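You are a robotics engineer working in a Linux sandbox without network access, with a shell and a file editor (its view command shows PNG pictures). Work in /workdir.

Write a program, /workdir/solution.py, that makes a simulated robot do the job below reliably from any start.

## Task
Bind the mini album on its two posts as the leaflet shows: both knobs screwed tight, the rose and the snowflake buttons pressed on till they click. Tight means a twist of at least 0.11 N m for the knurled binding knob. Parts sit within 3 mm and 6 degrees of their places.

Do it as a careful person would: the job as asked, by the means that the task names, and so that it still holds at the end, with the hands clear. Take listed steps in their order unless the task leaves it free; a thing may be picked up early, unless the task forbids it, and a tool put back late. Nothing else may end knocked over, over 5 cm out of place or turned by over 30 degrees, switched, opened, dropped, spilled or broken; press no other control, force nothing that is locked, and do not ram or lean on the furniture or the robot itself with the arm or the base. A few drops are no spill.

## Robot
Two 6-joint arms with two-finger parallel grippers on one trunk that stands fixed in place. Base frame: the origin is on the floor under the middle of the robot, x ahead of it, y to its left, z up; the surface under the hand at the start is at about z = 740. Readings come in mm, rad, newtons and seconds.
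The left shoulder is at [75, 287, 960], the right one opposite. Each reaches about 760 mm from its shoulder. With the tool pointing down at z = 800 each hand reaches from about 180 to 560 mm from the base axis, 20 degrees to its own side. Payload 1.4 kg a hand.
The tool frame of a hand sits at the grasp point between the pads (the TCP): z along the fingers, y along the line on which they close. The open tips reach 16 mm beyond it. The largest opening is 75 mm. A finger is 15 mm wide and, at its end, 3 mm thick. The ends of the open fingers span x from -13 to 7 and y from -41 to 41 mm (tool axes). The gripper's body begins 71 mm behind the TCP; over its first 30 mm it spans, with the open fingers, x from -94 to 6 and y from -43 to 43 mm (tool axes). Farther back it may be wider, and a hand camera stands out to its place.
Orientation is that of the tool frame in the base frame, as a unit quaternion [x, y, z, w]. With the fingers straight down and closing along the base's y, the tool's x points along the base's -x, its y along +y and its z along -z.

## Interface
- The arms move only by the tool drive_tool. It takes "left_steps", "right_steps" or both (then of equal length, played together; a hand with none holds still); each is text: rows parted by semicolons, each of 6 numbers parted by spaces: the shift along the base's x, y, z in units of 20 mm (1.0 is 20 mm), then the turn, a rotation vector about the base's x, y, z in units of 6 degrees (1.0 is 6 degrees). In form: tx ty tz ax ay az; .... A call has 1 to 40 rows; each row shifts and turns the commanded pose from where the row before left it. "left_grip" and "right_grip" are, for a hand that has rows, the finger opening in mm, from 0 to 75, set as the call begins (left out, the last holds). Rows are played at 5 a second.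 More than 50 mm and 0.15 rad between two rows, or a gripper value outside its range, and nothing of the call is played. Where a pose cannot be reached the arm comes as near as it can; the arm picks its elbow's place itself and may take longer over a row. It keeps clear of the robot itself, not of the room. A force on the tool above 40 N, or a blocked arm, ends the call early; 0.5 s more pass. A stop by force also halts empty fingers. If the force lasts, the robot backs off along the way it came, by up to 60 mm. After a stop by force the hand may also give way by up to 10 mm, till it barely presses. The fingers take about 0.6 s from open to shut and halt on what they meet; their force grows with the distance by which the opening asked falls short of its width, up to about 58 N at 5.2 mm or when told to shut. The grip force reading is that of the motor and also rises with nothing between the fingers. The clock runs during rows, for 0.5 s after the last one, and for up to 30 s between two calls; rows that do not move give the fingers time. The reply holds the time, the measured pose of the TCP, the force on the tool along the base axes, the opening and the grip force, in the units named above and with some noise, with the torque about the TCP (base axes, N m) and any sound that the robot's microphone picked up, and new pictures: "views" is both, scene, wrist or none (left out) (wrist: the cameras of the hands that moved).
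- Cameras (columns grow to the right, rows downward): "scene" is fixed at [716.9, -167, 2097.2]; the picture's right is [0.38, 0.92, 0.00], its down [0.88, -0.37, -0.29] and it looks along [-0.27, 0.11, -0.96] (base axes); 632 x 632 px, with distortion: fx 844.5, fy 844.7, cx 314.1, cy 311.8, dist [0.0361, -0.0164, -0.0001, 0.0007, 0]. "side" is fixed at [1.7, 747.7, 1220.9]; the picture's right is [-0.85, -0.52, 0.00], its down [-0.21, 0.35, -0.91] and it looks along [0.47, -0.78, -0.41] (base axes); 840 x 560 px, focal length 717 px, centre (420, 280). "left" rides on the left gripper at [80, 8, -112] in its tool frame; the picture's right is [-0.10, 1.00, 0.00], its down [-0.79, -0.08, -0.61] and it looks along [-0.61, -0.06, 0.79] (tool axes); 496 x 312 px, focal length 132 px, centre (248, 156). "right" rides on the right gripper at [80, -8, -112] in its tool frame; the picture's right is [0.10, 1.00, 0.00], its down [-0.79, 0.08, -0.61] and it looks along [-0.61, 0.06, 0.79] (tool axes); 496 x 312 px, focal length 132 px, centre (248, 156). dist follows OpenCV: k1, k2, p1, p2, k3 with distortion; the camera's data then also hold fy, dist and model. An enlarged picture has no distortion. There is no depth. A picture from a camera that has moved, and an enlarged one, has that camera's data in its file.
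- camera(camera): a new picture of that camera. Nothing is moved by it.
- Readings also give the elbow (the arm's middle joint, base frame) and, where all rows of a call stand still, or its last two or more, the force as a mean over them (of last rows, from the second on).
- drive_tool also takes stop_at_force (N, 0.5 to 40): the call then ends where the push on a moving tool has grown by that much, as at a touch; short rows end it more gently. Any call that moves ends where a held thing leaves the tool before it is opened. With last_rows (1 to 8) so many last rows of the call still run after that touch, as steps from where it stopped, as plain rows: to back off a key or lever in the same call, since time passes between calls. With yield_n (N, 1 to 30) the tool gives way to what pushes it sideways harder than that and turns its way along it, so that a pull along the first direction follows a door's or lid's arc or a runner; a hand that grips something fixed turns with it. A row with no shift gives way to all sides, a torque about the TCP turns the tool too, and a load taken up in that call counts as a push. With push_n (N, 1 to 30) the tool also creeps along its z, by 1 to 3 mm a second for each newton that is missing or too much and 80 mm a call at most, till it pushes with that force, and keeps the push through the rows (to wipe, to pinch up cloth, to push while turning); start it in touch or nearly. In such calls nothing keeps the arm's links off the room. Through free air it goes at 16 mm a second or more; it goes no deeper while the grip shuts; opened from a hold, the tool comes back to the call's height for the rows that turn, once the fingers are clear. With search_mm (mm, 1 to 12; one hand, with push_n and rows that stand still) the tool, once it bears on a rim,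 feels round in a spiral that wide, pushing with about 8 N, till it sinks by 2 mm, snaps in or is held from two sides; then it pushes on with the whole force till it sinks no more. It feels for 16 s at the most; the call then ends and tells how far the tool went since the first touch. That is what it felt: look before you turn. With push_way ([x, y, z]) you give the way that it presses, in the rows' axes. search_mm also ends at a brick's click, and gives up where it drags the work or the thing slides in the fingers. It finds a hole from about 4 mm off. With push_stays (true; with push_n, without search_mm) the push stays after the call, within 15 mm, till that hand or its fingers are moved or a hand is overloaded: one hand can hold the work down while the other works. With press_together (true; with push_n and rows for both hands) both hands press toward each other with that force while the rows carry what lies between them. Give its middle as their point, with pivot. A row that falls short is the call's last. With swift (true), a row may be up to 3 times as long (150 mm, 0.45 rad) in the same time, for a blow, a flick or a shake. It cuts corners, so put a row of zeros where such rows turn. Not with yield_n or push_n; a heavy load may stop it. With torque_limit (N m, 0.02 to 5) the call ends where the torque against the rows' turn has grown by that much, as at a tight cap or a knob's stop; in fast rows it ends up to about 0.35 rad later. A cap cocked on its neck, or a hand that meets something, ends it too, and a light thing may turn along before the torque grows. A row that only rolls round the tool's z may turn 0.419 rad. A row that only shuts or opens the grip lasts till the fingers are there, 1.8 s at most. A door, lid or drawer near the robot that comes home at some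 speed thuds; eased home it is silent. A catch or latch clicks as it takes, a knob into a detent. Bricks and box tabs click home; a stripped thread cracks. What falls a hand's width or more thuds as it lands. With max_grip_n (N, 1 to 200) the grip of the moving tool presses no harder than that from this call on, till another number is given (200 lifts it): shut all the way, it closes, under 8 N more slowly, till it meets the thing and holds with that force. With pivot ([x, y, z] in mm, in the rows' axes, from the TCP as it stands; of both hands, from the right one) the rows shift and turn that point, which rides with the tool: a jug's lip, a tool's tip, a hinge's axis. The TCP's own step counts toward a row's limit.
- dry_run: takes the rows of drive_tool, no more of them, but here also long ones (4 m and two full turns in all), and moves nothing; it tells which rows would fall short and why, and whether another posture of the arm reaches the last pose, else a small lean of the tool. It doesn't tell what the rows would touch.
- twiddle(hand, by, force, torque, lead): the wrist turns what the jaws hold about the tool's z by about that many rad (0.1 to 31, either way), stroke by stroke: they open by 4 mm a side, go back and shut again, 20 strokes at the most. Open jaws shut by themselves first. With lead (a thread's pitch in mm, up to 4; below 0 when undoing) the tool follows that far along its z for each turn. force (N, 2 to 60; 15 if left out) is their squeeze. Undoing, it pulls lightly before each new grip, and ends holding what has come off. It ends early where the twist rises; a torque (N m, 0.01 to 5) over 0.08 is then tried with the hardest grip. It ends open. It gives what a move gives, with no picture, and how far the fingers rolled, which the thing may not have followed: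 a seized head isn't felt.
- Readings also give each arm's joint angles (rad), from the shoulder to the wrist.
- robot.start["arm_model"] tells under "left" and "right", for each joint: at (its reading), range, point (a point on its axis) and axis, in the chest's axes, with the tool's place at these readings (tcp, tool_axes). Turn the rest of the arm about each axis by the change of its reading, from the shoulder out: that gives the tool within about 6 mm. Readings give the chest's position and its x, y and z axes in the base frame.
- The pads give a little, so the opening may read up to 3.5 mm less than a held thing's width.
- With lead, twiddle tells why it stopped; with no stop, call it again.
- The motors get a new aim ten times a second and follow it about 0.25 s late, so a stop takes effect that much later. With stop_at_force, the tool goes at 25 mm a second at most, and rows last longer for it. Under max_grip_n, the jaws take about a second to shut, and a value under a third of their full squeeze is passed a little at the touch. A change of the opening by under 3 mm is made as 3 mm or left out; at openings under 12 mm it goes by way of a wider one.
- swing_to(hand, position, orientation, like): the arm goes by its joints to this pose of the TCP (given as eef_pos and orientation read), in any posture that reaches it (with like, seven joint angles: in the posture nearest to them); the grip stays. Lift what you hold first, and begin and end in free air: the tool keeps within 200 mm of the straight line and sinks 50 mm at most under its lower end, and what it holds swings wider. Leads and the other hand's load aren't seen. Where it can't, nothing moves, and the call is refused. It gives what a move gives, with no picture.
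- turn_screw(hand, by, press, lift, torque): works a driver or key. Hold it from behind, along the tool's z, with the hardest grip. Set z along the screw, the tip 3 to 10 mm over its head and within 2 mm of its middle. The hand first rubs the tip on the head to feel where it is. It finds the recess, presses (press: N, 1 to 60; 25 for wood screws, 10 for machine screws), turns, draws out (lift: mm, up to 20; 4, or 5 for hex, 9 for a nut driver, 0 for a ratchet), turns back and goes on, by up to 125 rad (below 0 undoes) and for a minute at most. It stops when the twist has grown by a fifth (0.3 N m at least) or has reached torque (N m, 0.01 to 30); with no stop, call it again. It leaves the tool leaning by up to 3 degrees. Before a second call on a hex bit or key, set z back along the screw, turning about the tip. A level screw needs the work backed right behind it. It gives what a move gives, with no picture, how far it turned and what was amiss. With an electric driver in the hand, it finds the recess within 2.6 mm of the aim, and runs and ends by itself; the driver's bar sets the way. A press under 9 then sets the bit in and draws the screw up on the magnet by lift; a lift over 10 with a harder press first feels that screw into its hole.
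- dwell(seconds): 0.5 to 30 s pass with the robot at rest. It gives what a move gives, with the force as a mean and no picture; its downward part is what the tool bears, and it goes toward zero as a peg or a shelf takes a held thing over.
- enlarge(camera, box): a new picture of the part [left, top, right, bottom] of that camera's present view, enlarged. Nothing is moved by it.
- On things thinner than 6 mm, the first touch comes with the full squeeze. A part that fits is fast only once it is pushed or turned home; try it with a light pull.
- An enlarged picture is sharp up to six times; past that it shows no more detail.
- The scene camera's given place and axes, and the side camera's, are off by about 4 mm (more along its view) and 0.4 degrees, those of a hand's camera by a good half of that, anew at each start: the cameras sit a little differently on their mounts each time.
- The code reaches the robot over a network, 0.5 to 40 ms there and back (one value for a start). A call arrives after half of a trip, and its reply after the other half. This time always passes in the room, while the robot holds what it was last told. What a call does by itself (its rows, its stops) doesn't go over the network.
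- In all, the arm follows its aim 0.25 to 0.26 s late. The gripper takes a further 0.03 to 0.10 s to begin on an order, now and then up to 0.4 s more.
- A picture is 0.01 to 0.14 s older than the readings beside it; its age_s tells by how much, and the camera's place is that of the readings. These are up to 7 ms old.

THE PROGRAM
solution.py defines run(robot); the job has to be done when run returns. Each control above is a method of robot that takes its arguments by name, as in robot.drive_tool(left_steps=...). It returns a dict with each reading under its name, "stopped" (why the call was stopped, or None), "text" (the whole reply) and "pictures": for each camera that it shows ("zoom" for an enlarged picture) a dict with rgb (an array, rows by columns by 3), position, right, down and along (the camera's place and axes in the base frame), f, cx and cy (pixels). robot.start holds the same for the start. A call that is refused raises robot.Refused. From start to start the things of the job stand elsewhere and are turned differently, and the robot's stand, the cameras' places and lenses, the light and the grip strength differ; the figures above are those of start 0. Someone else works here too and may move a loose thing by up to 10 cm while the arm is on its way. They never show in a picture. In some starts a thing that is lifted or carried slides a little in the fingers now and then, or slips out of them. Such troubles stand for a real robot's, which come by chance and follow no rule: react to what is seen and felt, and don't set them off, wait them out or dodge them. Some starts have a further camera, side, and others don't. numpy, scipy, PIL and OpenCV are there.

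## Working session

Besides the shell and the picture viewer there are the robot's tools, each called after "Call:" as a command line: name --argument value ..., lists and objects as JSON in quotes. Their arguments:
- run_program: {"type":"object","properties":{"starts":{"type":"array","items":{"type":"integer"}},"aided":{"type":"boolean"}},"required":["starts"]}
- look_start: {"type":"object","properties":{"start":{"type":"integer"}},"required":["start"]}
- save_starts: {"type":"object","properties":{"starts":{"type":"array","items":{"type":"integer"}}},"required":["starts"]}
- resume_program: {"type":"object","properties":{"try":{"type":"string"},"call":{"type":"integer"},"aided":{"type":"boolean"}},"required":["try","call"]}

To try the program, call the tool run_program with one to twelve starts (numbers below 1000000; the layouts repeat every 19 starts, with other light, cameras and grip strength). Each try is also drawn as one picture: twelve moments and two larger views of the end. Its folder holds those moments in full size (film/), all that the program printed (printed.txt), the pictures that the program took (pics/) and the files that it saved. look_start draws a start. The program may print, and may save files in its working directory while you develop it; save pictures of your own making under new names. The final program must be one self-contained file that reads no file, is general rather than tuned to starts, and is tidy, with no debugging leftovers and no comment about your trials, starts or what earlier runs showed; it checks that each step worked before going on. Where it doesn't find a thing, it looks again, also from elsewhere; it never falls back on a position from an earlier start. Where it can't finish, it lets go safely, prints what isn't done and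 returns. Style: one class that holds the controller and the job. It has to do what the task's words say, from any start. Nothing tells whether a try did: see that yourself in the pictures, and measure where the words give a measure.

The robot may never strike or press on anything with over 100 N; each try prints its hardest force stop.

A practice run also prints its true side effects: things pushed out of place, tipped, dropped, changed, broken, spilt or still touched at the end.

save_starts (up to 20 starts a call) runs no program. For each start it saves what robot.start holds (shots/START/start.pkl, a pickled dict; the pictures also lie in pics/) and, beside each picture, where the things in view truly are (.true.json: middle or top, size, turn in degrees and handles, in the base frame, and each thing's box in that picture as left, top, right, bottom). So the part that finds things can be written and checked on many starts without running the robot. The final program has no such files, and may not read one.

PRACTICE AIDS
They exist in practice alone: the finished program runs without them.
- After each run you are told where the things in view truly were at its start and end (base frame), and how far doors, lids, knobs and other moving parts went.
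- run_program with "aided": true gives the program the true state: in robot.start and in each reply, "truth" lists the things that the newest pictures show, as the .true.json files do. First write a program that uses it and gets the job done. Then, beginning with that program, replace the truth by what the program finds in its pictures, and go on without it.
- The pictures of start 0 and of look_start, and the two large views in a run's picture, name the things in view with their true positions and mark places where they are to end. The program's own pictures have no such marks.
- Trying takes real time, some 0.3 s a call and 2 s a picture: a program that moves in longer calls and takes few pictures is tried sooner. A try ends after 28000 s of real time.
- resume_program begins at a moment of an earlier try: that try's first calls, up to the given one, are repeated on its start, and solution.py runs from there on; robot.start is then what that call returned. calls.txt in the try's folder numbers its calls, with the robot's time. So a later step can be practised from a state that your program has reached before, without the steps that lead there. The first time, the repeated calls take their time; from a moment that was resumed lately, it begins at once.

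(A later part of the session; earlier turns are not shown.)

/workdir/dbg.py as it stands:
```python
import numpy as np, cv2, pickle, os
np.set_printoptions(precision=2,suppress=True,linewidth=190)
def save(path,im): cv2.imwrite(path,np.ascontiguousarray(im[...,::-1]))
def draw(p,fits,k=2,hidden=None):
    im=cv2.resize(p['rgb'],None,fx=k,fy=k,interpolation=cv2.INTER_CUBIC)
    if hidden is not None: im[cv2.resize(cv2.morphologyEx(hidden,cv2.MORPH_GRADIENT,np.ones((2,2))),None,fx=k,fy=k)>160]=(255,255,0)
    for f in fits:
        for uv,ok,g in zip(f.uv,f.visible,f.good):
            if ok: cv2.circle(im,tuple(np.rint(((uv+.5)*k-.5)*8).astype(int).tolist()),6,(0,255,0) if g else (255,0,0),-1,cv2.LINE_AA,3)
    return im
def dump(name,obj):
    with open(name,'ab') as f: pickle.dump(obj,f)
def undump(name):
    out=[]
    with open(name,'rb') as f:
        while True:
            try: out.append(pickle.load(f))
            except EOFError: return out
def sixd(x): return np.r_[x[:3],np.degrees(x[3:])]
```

View /workdir/tmp/a.png

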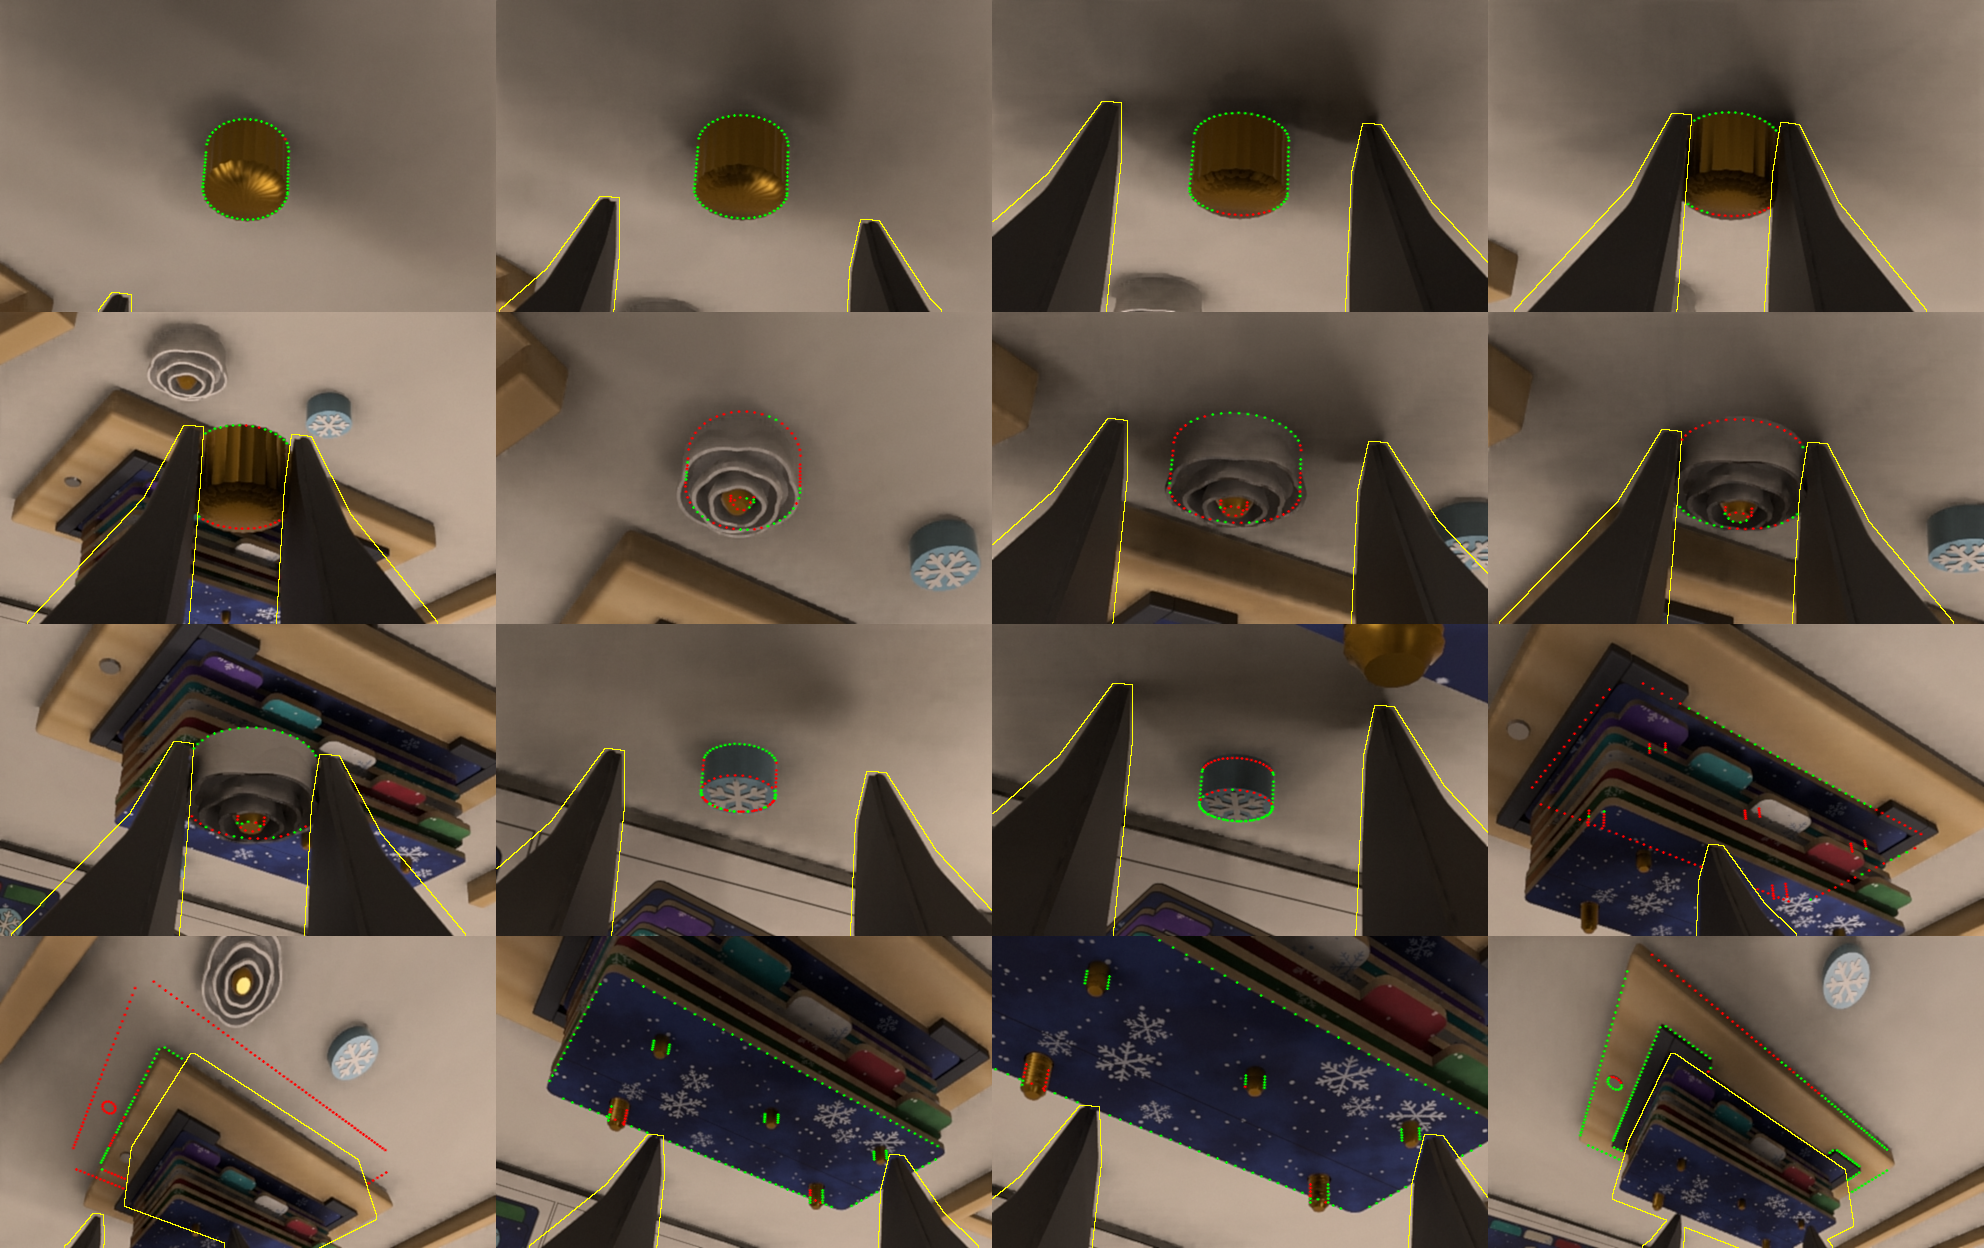

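```bash
cd /workdir; ls; wc -l src/*.py; cat src/a_geom.py src/b_pic.py
```

```text
__pycache__
album.py
base.py
build.py
dbg.py
dev.py
devbase.py
kin.py
mont.py
pics
runs
shots
solution.py
src
start0
tmp
vis.py
   80 src/a_geom.py
  182 src/b_pic.py
  143 src/c_parts.py
  262 src/d_arm.py
  293 src/e_sheets.py
  960 total
"""Binds the post-bound mini album: pages and spacers, cover, knobs, buttons and rose."""
from itertools import product
from types import SimpleNamespace

import cv2
import numpy as np
from scipy.spatial.transform import Rotation

# ---------------------------------------------------------------- rigid motions (mm, rad)


def rot(v):
    return cv2.Rodrigues(np.array(v, float))[0]


def rotvec(R):
    return Rotation.from_matrix(R).as_rotvec()


def frame(p=(0, 0, 0), R=None):
    T = np.eye(4)
    T[:3, 3] = p
    if R is not None:
        T[:3, :3] = R
    return T


def turn(x=0.0, y=0.0, z=0.0):
    return frame(R=rot([x, y, z]))


def inv(T):
    return frame(-T[:3, :3].T @ T[:3, 3], T[:3, :3].T)


def put(T, points):
    return np.asarray(points, float) @ T[:3, :3].T + T[:3, 3]


def twist(x):
    return frame(x[:3], rot(x[3:]))


def untwist(T):
    return np.r_[T[:3, 3], rotvec(T[:3, :3])]


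def gap(A, B):
    """Shift and turn, in the outer axes, that take pose A to pose B."""
    return np.r_[B[:3, 3] - A[:3, 3], rotvec(B[:3, :3] @ A[:3, :3].T)]


def moved(T, x):
    return frame(T[:3, 3] + x[:3], rot(x[3:]) @ T[:3, :3])


def raised(T, height):
    return frame((0, 0, height)) @ T


def heading(T):
    return np.arctan2(T[1, 0] - T[0, 1], T[0, 0] + T[1, 1])


def lying(x, y, z, yaw=0.0):
    return frame((x, y, z), rot([0, 0, yaw]))


def tilt(T):
    return np.arccos(np.clip(T[2, 2], -1, 1))


def skew(v):
    return np.array([[0, -v[2], v[1]], [v[2], 0, -v[0]], [-v[1], v[0], 0]])


def size(v):
    return float(np.linalg.norm(v))


# ---------------------------------------------------------------- pictures


def camera_pose(pic):
    axes = np.column_stack([pic['right'], pic['down'], pic['along']])
    return frame(pic['position'], Rotation.from_matrix(axes).as_matrix())


def pixels(pic, points):
    """Where points given in the camera's frame lie in the picture's array."""
    depth = np.maximum(points[..., 2], 1e-3)
    x, y = points[..., 0] / depth, points[..., 1] / depth
    if pic.get('dist') is not None:
        k1, k2, p1, p2, k3 = pic['dist']
        r = np.minimum(x * x + y * y, 1.5)
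        g = 1 + k1 * r + k2 * r * r + k3 * r ** 3
        x, y = x * g + 2 * p1 * x * y + p2 * (r + 2 * x * x), y * g + p1 * (r + 2 * y * y) + 2 * p2 * x * y
    return np.stack([pic['cx'] - .5 + pic['f'] * x, pic['cy'] - .5 + pic.get('fy', pic['f']) * y], -1)


def sample(image, uv):
    uv = uv.astype(np.float32)
    return cv2.remap(image, uv[..., 0], uv[..., 1], cv2.INTER_LINEAR, borderMode=cv2.BORDER_REPLICATE)


def in_picture(pic, uv, border=0):
    rows, cols = pic['rgb'].shape[:2]
    return ((uv > border) & (uv < np.array([cols, rows]) - 1 - border)).all(-1)


def shade(pic, solids, grow=2):
    """Mask of what convex solids (corner points in the camera's frame) hide."""
    mask = np.zeros(pic['rgb'].shape[:2], np.uint8)
    for corners in solids:
        uv = np.rint(np.clip(pixels(pic, corners), -5e3, 5e3)).astype(np.int32)
        cv2.fillConvexPoly(mask, cv2.convexHull(uv), 255)
    return cv2.dilate(mask, np.ones((2 * grow + 1,) * 2, np.uint8))


def block(x0, x1, y0, y1, z0, z1):
    return np.array([(x, y, z) for x in (x0, x1) for y in (y0, y1) for z in (z0, z1)], float)


# ---------------------------------------------------------------- edge models
# A model has one row for each point on an edge: its place (3), its tangent (3; the outside is to the right),
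# how far the outline drops where the side faces the camera, a signed radius for the flank of an upright
# rod, the change of colour outwards (3; zeros stand for any change) and a weight.

ANY, LIGHTER, DARKER = (0, 0, 0), (.33, .33, .33), (-.33, -.33, -.33)
BLUER, YELLOWER = (-.7, 0, .7), (.7, 0, -.7)


def edge(a, b, drop=0, change=ANY, weight=1, step=2.5):
    a, b = np.array(a, float), np.array(b, float)
    count = max(2, int(size(b - a) / step))
    places = a + np.outer((np.arange(count) + .5) / count, b - a)
    return np.array([[*p, *(b - a) / size(b - a), drop, 0, *change, weight] for p in places])


def chain(corners, z, cut=1, **how):
    """Edges along a counter-clockwise line of corners, leaving out `cut` at each corner."""
    corners = np.array([(x, y, z) for x, y in corners], float)
    cuts = [cut * (b - a) / size(b - a) for a, b in zip(corners, corners[1:])]
    return np.vstack([edge(a + c, b - c, **how) for a, b, c in zip(corners, corners[1:], cuts)])


def rectangle(x0, x1, y0, y1, z, **how):
    return chain([(x0, y0), (x1, y0), (x1, y1), (x0, y1), (x0, y0)], z, **how)


def ring(x, y, z, radius, count=16, drop=0, change=ANY, weight=1):
    angles = np.arange(count) * 2 * np.pi / count
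    return np.array([[x + radius * c, y + radius * s, z, -s, c, 0, drop, 0, *change, weight]
                     for c, s in zip(np.cos(angles), np.sin(angles))])


def rod(x, y, z0, z1, radius, change=ANY, weight=1, step=2):
    return np.array([[x, y, z, 0, 0, 1, 0, side * radius, *change, weight]
                     for z in np.arange(z0, z1, step) for side in (1, -1)]).reshape(-1, 12)


def contour(model, eye):
    """Places, outward normals and tangents of a model's edges as seen from `eye`."""
    places, tangents, flank = model[:, :3].copy(), model[:, 3:6], model[:, 7] != 0
    sight = eye - places
    normals = np.where(flank[:, None], np.cross(tangents, sight) * model[:, 7:8], np.cross(tangents, (0, 0, 1)))
    normals /= np.linalg.norm(normals, axis=1)[:, None]
    places[:, 2] -= model[:, 6] * ((sight * normals).sum(1) > 0)
    return places + normals * np.abs(model[:, 7:8]), normals, tangents


def outline(pic, model, T):
    places, normals, tangents = contour(model, inv(T)[:3, 3])
    uv = pixels(pic, put(T, places))
    t = pixels(pic, put(T, places + .1 * tangents)) - uv
    t /= np.linalg.norm(t, axis=1)[:, None] + 1e-12
    n = np.c_[t[:, 1], -t[:, 0]]
    n *= np.sign(((pixels(pic, put(T, places + .1 * normals)) - uv) * n).sum(1))[:, None]
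    return places, uv, n, t


def edges_near(image, model, uv, n, t, reach):
    """Offsets and strengths of the picture's edges along each model point's normal."""
    s = np.arange(-reach - 2, reach + 2.01, .5)
    line = uv[:, None] + s[None, :, None] * n[:, None]
    profile = sum(sample(image, line + k * t[:, None]) for k in (-1, 0, 1)) / 3
    slope = (profile[:, 4:] - profile[:, :-4]) / 2
    change = model[:, 8:11]
    m = np.where(change.any(1)[:, None], np.einsum('nsc,nc->ns', slope, change), np.linalg.norm(slope, axis=2) / 1.7)
    before, here, after = m[:, :-2], m[:, 1:-1], m[:, 2:]
    peak = (here >= before) & (here > after) & (here > 2)
    offsets = s[3:-3] + .25 * (before - after) / np.minimum(before - 2 * here + after, -1e-6)
    return offsets, np.where(peak, here, 0)


def fit_edges(pic, model, T, prior=None, reaches=(8, 5, 3, 2, 2), hidden=None, mean=None):
    """Refines the pose T (in the camera's frame) of an edge model; `prior` is the information on `mean`."""
    image = cv2.GaussianBlur(pic['rgb'].astype(np.float32), (0, 0), .6)
    prior = np.diag([1e-3] * 3 + [10] * 3) if prior is None else prior
    mean, each = T if mean is None else mean, np.arange(len(model))
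    for reach in reaches:
        places, uv, n, t = outline(pic, model, T)
        offsets, strength = edges_near(image, model, uv, n, t, reach)
        visible = in_picture(pic, uv, 3)
        if hidden is not None:
            visible &= sample(hidden, uv[:, None])[:, 0] == 0
        J = np.stack([((pixels(pic, put(T @ twist(e * h), places)) - uv) * n).sum(1) / h
                      for e, h in zip(np.eye(6), [.01] * 3 + [1e-4] * 3)], 1)
        scale, x, x0 = max(.45, reach / 4), np.zeros(6), untwist(inv(T) @ mean)
        for _ in range(6):
            d = offsets - (J @ x)[:, None]
            best = np.argmax(np.sqrt(strength) / (1 + (d / (2 * scale)) ** 2), 1)
            r, m = d[each, best], strength[each, best]
            w = visible * model[:, 11] * m / (m + 6) / (1 + (r / scale) ** 2) ** 2 / (2 * scale) ** 2
            info = (J.T * w) @ J
            x = x + np.linalg.solve(info + prior, (J.T * w) @ r + prior @ (x0 - x))
        T = T @ twist(x)
    good = visible & (m > 0) & (np.abs(r) < 1)
    return SimpleNamespace(T=T, info=info, share=good.sum() / max(visible.sum(), 1), score=float(w.sum()),
                           uv=uv, n=n, r=r, J=J, visible=visible, good=good)


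def best_fit(pic, model, T, shifts, **how):
    """The best of several fits that start from T shifted in its own axes."""
    return max((fit_edges(pic, model, T @ frame(shift), **how) for shift in shifts), key=lambda fit: fit.score)


def rectify(pic, T, half, step):
    """Picture places of a square grid in the plane z = 0 of T (in the camera's frame)."""
    x, y = np.meshgrid(*[np.arange(-half, half + 1e-6, step)] * 2, indexing='ij')
    return pixels(pic, put(T, np.stack([x, y, 0 * x], -1)))


def search_edges(pic, model, T, z, span, yaws, step=1.0, hidden=None):
    """Best match of a model shifted by up to `span` and turned by `yaws` in its own level plane."""
    model, eye = model[model[:, 7] == 0], inv(T)[:3, 3]
    places, normals, _ = contour(model, eye)
    places = eye + (places - eye) * ((z - eye[2]) / (places[:, 2] - eye[2]))[:, None]
    radius = np.ceil(np.linalg.norm(places[:, :2], axis=1).max() / step + 2) * step
    span = np.ceil(span / step) * step
    uv = rectify(pic, T @ frame((0, 0, z)), radius + span, step)
    visible = in_picture(pic, uv)
    if hidden is not None:
        visible &= sample(hidden, uv) == 0
    image = cv2.GaussianBlur(sample(pic['rgb'].astype(np.float32), uv), (0, 0), .8)
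    gx, gy = cv2.Sobel(image, -1, 0, 1) / 8, cv2.Sobel(image, -1, 1, 0) / 8
    field = np.dstack([(gx * gx - gy * gy).sum(2), 2 * (gx * gy).sum(2)])
    field *= (visible / ((gx * gx + gy * gy).sum(2) + 60))[..., None]
    field = cv2.GaussianBlur(field, (0, 0), .8)
    best = (-9, T)
    for yaw in yaws:
        cells = np.rint(((places @ rot([0, 0, yaw]).T)[:, :2] + radius) / step).astype(int)
        angle = 2 * (np.arctan2(normals[:, 1], normals[:, 0]) + yaw)
        template = np.zeros((int(round(2 * radius / step)) + 1,) * 2 + (2,), np.float32)
        np.add.at(template, tuple(cells.T), np.c_[np.cos(angle), np.sin(angle)] * model[:, 11:])
        score = cv2.matchTemplate(field, template, cv2.TM_CCORR) / model[:, 11].sum()
        i, j = np.unravel_index(score.argmax(), score.shape)
        if score[i, j] > best[0]:
            best = (score[i, j], T @ lying(i * step - span, j * step - span, 0, yaw))
    return best
```

```bash
cd /workdir; cat src/c_parts.py; cat devbase.py; cat build.py; cat solution.py
```

```text
# ---------------------------------------------------------------- the things of the job
# Each part's frame has its origin under its middle, x towards the bound edge and y along it.

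TABLE, RAILS = 740.0, 752.0
POSTS = np.array([(20.5, 36, 45), (20.5, -36, 45)])
LEDGE = 36.7  # where the posts' thread ends in a small step
TABS = {'purple': -40, 'teal': -20, 'white': 0, 'red': 20, 'green': 40}
HOLES = {'spacer': 0, 'cover': 17, **dict.fromkeys(TABS, 17)}
STUDS = np.array([(-7, 0, 7), (-13, 37, 7), (-13, -37, 7)])
ROUND = {'knob': (9, 11.3), 'button': (7.8, 7.4), 'rose': (12, 9)}
# How the colour changes from a sheet's face to whatever lies beside it.
FACES = {'purple': (0, .7, -.7), 'teal': (.8, -.4, -.4), 'white': DARKER, 'red': (-.7, .7, 0), 'green': (.7, -.7, 0),
         'cover': YELLOWER}


def jig_model(stack=0.0):
    rows = [rectangle(-49.6, 49.6, -79.5, 79.5, -1.2, cut=4, drop=10.1, change=BLUER, weight=.4)]
    for s in (1, -1):
        bracket = s * np.array([(31.5, 40), (37.03, 40), (37.03, 63.53), (-37.03, 63.53), (-37.03, 40), (-31.5, 40)])
        rows += [chain(bracket, 3, cut=.7, drop=3, change=LIGHTER, step=2),
                 edge((30.45 * s, -38 * s, 2.5), (30.45 * s, 38 * s, 2.5), change=YELLOWER),
                 rod(20.5, 36 * s, stack + 6, 37, 2.2, change=BLUER, weight=.4),
                 ring(0, 71.9 * s, -.1, 3.1, change=YELLOWER)]
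    return np.vstack(rows)


def sheet_model(kind):
    if kind == 'spacer':
        return np.vstack([rectangle(-8, 8, -55, 55, 4, cut=2, drop=drop, step=2, weight=.6) for drop in (0, 4)]
                         + [ring(0, y, 4, 2.82, weight=1.5) for y in (36, -36)])
    face = FACES[kind]
    rim = np.vstack([rectangle(-25, 25, -55, 55, 2.5, cut=4, drop=2.5, weight=.5),
                     rectangle(-25, 25, -55, 55, 2.5, cut=4, change=face)])
    holes = [ring(17, y, 2.5, 2.85, change=np.negative(face), weight=1.5) for y in (36, -36)]
    if kind == 'cover':
        return np.vstack([rim, *holes])
    y = TABS[kind]
    rim = rim[(rim[:, 0] > -24) | (np.abs(rim[:, 1] - y) > 11)]
    tab = edge((-32, y + 7, 2.5), (-32, y - 7, 2.5), change=face, step=2)
    pad = rectangle(-21, 5, -44, 44, 6.5, change=ANY if kind == 'white' else DARKER, weight=.6)
    return np.vstack([rim, tab, pad, *holes])


def round_model(kind):
    radius, height = ROUND[kind]
    change = {'knob': BLUER, 'button': ANY, 'rose': ANY}[kind]
    rows = [ring(0, 0, height, radius, 48, height, change), rod(0, 0, 1, height, radius, change, step=1)]
    if kind == 'button':
        rows.append(ring(0, 0, height, radius, 32, weight=.5))
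    if kind == 'rose':
        rows += [ring(0, 0, 13, 1.8, 8, change=BLUER), rod(0, 0, 11, 13, 2.4, BLUER, 2, .7)]
    return np.vstack(rows)


def top_model():
    """The front cover on the posts, with its studs."""
    rows = [rectangle(-25, 25, -55, 55, 2.4, cut=4, change=YELLOWER)]
    rows += [rod(x, y, 3.4, 6.3, 1.9, BLUER, 1.5, .7) for x, y, _ in STUDS]
    rows += [rod(17, y, 4, 9.5, 2.15, BLUER, .7, 1) for y in (36, -36)]
    return np.vstack(rows)


def finger_model(width):
    """Outline of both fingertips in the tool's frame."""
    half, rows = width / 2 + .1, []
    corners = np.array([(-22.5, half, -2), (-6.7, half, 16), (4.4, half, 16), (4.4, half + 2.7, 16), (4.4, half + 6.3, -4)])
    for a, b in zip(corners, corners[1:]):
        cut = (b - a) / size(b - a) / 2
        rows += [edge(a + cut, b - cut, change=LIGHTER, step=1),
                 edge((b - cut) * (1, -1, 1), (a + cut) * (1, -1, 1), change=LIGHTER, step=1)]
    return np.vstack(rows)


# A finger in two convex pieces, from its inner face outwards.
FINGER = [np.array([(x, y, z) for z, back, front, thick in slices for x in (back, front) for y in (0, thick)])
          for slices in (((16, -6.7, 4.4, 2.7), (-8, -28, 5, 7.5)), ((-8, -28, 5, 7.5), (-72, -85, 7, 32)))]
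FINGER_CORNER = np.array([4.4, 0, 16])

# ---------------------------------------------------------------- the arms

JOINTS = [0, 1, 3, 4, 5, 6]
FRICTION = np.array([6, 14, 11, 11, 8, 8]) / 1000
PLAY = np.array([2.7, 1.4, 1.1, .4, 1.2, .3]) / 1000
# Doubt about what the readings hide: the stand, joint zeros, sag, play, the tool's seat, and a local rest.
DOUBT = np.r_[[15] * 3, [.008] * 3, [.05] * 6, [.02] * 6, [.001] * 6, [1.5] * 3, [.004] * 3, .5, .5, .6, [.0015] * 3]
# Shifts of the aim, one for each try at a hole, against errors that looking doesn't show.
TRIALS = [(0, 0), (0, 0), (0, 1), (0, -1), (0, 0), (1, 0), (-1, 0), (0, 2), (0, -2), (1, 1), (-1, -1), (1, -1), (-1, 1)] * 2
FINGERS_DOWN = np.diag([-1., 1, -1, 1])
CLEAR = 825.0
CALIBRATION_VIEWS = [(-20, 30, 75, 20, 0), (-45, 40, 70, 0, 15), (0, 30, 62, 30, -15), (-10, 0, 70, 10, -5),
                     (-10, 0, 110, 25, 20)]


def grip_pose(side, alpha, beta=0.0, at=(0, 0, -4)):
    """The tool in a part's frame, closing along x and leant by alpha to its camera's side and by beta backwards.

    The fingers' lowest corners are as deep as `at`, and their faces are centred on it.
    """
    lean = turn(y=-beta) @ turn(x=-alpha * side) @ turn(z=-side * np.pi / 2) @ FINGERS_DOWN
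    return frame(np.add(at, (0, side * (7.5 - 8.6 * alpha), 0))) @ lean @ frame(-FINGER_CORNER)


def sheet_grip(part, side, alpha, beta, stack):
    """A grip across a sheet, or None if what lies under it, or the stack, is in the way.

    Leant far back, the hand takes a page between its near edge and its pad, with the far finger on the page.
    `release` is the height of the holes at which the near finger comes down on what lies below.
    """
    spacer, sine = part.kind == 'spacer', np.sin(beta)
    by_pad = beta > .15 and part.kind in TABS
    near = -8 if spacer else -32 if part.kind == 'white' else -25
    far, top = (8, 4) if spacer else (5, 6.5) if by_pad else (25, 2.5)
    width = (far - near) * np.cos(beta) + top * sine
    room = top + part.pose[2, 3] - part.floor - (width + 5) * sine
    overlap = min(room, 4 if by_pad else top + (4 if beta < .06 and part.kind in TABS else 1.5))
    drop = overlap - top + width * sine
    release = stack + max(drop + (4 if spacer else -4 if stack > 3 else 0), 1.5)
    if overlap < min(3, top) - .5 or release > POSTS[0, 2] - 5:
        return None
    at = (far + overlap * np.tan(beta) - width / 2 * np.cos(beta), {'teal': 4, 'red': -4}.get(part.kind, 0),
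          top - overlap - width / 2 * sine)
    return SimpleNamespace(pose=grip_pose(side, alpha, beta, at), width=width, release=release, by_pad=by_pad,
                           press=2.5 if by_pad or overlap == room else 0, leans=(alpha, beta),
                           approach=frame(np.array([-np.tan(beta), 0, 1]) * (drop + 7 * sine + 14)))


def new_part(kind, pose, floor=TABLE):
    if kind in ROUND:
        radius, height = ROUND[kind]
        solids = [np.vstack([ring(0, 0, z, radius + .5)[:, :3] for z in (0, height + 2)])]
    elif kind == 'spacer':
        solids = [block(-8, 8, -55, 55, 0, 4)]
    else:
        solids = [block(-25, 25, -55, 55, 0, 2.5), block(-21, 5, -44, 44, 0, 6.5)]
        if kind in TABS:
            solids.append(block(-32, -25, TABS[kind] - 9.5, TABS[kind] + 9.5, 0, 2.5))
    return SimpleNamespace(kind=kind, pose=pose, floor=floor, solids=solids)


class Stuck(Exception):
    """The job can't go on."""


from album import *
from dbg import *
import copy
rad=np.radians
JIG={0:(490,-50),1:(540,-100),2:(490,50),3:(440,0),4:(440,0),5:(440,0),6:(440,-100),7:(540,0),8:(440,50),9:(440,50),10:(440,-100),11:(490,-50),12:(440,0),13:(490,50),14:(440,-100),15:(490,50),16:(440,-50),17:(490,50),18:(440,0)}
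JIG={k:(v[0]-3.5,v[1]-5) for k,v in JIG.items()}
START=int(os.getcwd().split('start')[-1].split('_')[0]) if 'start' in os.getcwd() else 0
def say(*a):
    with open('log.txt','a') as f: print(*a,file=f)
class Dev(AlbumBinder):
    n=0
    def trace(s,tag,arm,pic=None,fit=None,T=None,hidden=None,**kw):
        if isinstance(pic,dict) and 'rgb' not in pic: return say('  ',tag,*[f'{k}={sixd(v) if k=="miss" else np.round(np.array(v)*1,2)}' for k,v in pic.items()])
        s.n+=1
        if pic is not None: save(f'd{s.n:03d}_{tag}.jpg',draw(pic,[fit] if fit else [],hidden=hidden))
        a=copy.copy(arm); a.picture=None
        dump('log.pkl',dict(n=s.n,tag=tag,arm=copy.deepcopy(a),pic=pic,fit=fit,T=T,hidden=hidden,tool=s.tool(arm),width=float(s.read(arm,'width')),stack=s.stack,jig=s.jig,**kw))
        if fit: say(f'[{s.n}]',tag,arm.name,'%.2f %d'%(fit.share,fit.score),sixd(untwist(inv(T)@fit.T)))
    def show(s,arm,tag,T=None):
        say(tag,'t=%.1f'%s.reading['t'],'err',sixd(gap(T,s.tool(arm))) if T is not None else '','F',s.read(arm,'force'),'w',s.read(arm,'width'),s.read(arm,'grasp_force'),s.reading['stopped'] or '')
    def park(s,a): s.glide(a,frame((230,330*a.side,930))@grip_pose(a.side,rad(15)),grip=75)
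    def truth(s,word): return sorted([t for t in s.robot.start['truth'] if word in t['name']],key=lambda t:t['centre'][0])
    def sheet(s,t): return lying(*t['centre'][:2],752,rad(t['yaw']+90))@frame((3.5 if 'page' in t['name'] else 0,0,0))
def guarded(f):
    import traceback
    try: f()
    except Exception: say(traceback.format_exc())
def keep_state(s,name='state.pkl'):
    pickle.dump({k:v for k,v in s.__dict__.items() if k!='robot'},open(name,'wb'))
def resumed(cls,robot,path):
    s=cls.__new__(cls); s.__dict__.update(pickle.load(open(path,'rb'))); s.robot=robot; return s
import glob
open('/workdir/album.py','w').write(''.join(open(f).read() for f in sorted(glob.glob('/workdir/src/*.py'))))
import sys; sys.path.insert(0,'/workdir')
from devbase import *
def rgrip(arm,P,alpha,psi=0):
    d=arm.points[0]-P[:3,3]
    return lying(*P[:3,3],np.arctan2(d[1],d[0])-arm.side*np.pi/2+psi)@grip_pose(arm.side,alpha,0,(0,0,0))
class X(Dev):
    def shot(s,a,tag,pts,m=4):
        pic=s.zoom(a,put(inv(s.camera(a)),pts),m); s.trace(tag,a,pic)
    def job(s):
        L,R=s.left,s.right
        seen=set()
        for t in s.small:
            P=lying(*t['centre'][:2],740); kind=t['name'].split()[-1]
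            if kind in seen: continue
            seen.add(kind); G=rgrip(R,P,rad(25)); say(kind,s.elbow(R,G))
            box=put(P,block(-14,14,-14,14,0,14))
            s.travel(R,raised(G,50),grip=45); s.shot(R,kind+'50',box)
            s.settle(R,raised(G,20)); s.shot(R,kind+'20',box)
            s.glide(R,raised(G,-4),speed=50,free=False); s.show(R,'down',G); s.shot(R,kind+'0',box)
            s.hold_still(R,3,grip=0,max_grip_n=12); s.show(R,'shut',G); s.shot(R,kind+'shut',box)
            H=inv(s.tool(R))@P; back=s.tool(R)
            s.glide(R,raised(back,90)); s.shot(R,kind+'held',put(s.tool(R)@H,block(-14,14,-14,14,0,14)))
            show=frame((400,-20,930))@grip_pose(-1,rad(85),0,(0,0,0)); look=frame((400,25,915))@grip_pose(1,rad(62),0,(0,0,0))
            say('elbows',s.elbow(R,show),s.elbow(L,look))
            s.glide(R,frame((400,-20,930))@grip_pose(-1,rad(25),0,(0,0,0)),show); s.glide(L,look,grip=75)
            s.shot(L,kind+'under',put(s.tool(R)@H,block(-14,14,-14,14,0,14)),2)
            if kind=='knob': s.trace('wide',L,s.robot.camera(camera='left')['pictures']['left']); s.shot(L,'cam',put(s.camera(R),block(-40,40,-40,40,-50,20))); s.shot(R,'cam',put(s.camera(L),block(-40,40,-40,40,-50,20)))
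            s.rest(L); s.glide(R,frame((400,-20,930))@grip_pose(-1,rad(25),0,(0,0,0)))
            s.travel(R,raised(back,15)); s.glide(R,raised(back,-1),speed=50,free=False); s.let_go(R,50)
        s.travel(R,rgrip(R,s.jig@frame((20.5,-36,65)),rad(25)),grip=60); s.shot(R,'cover',put(s.jig,block(-25,30,-55,55,36,45)))
        s.look_at_jig(R)
        s.travel(R,rgrip(R,s.jig@frame((-8,0,55)),rad(25)),grip=60); s.shot(R,'cover',put(s.jig,block(-25,30,-55,55,36,45)))
        s.shot(R,'stud',put(s.jig,block(-10,10,-10,10,36,45)))
        s.look_at_jig(R)
def run(robot): guarded(resumed(X,robot,'/workdir/runs/016_start0/state.pkl').job)
```

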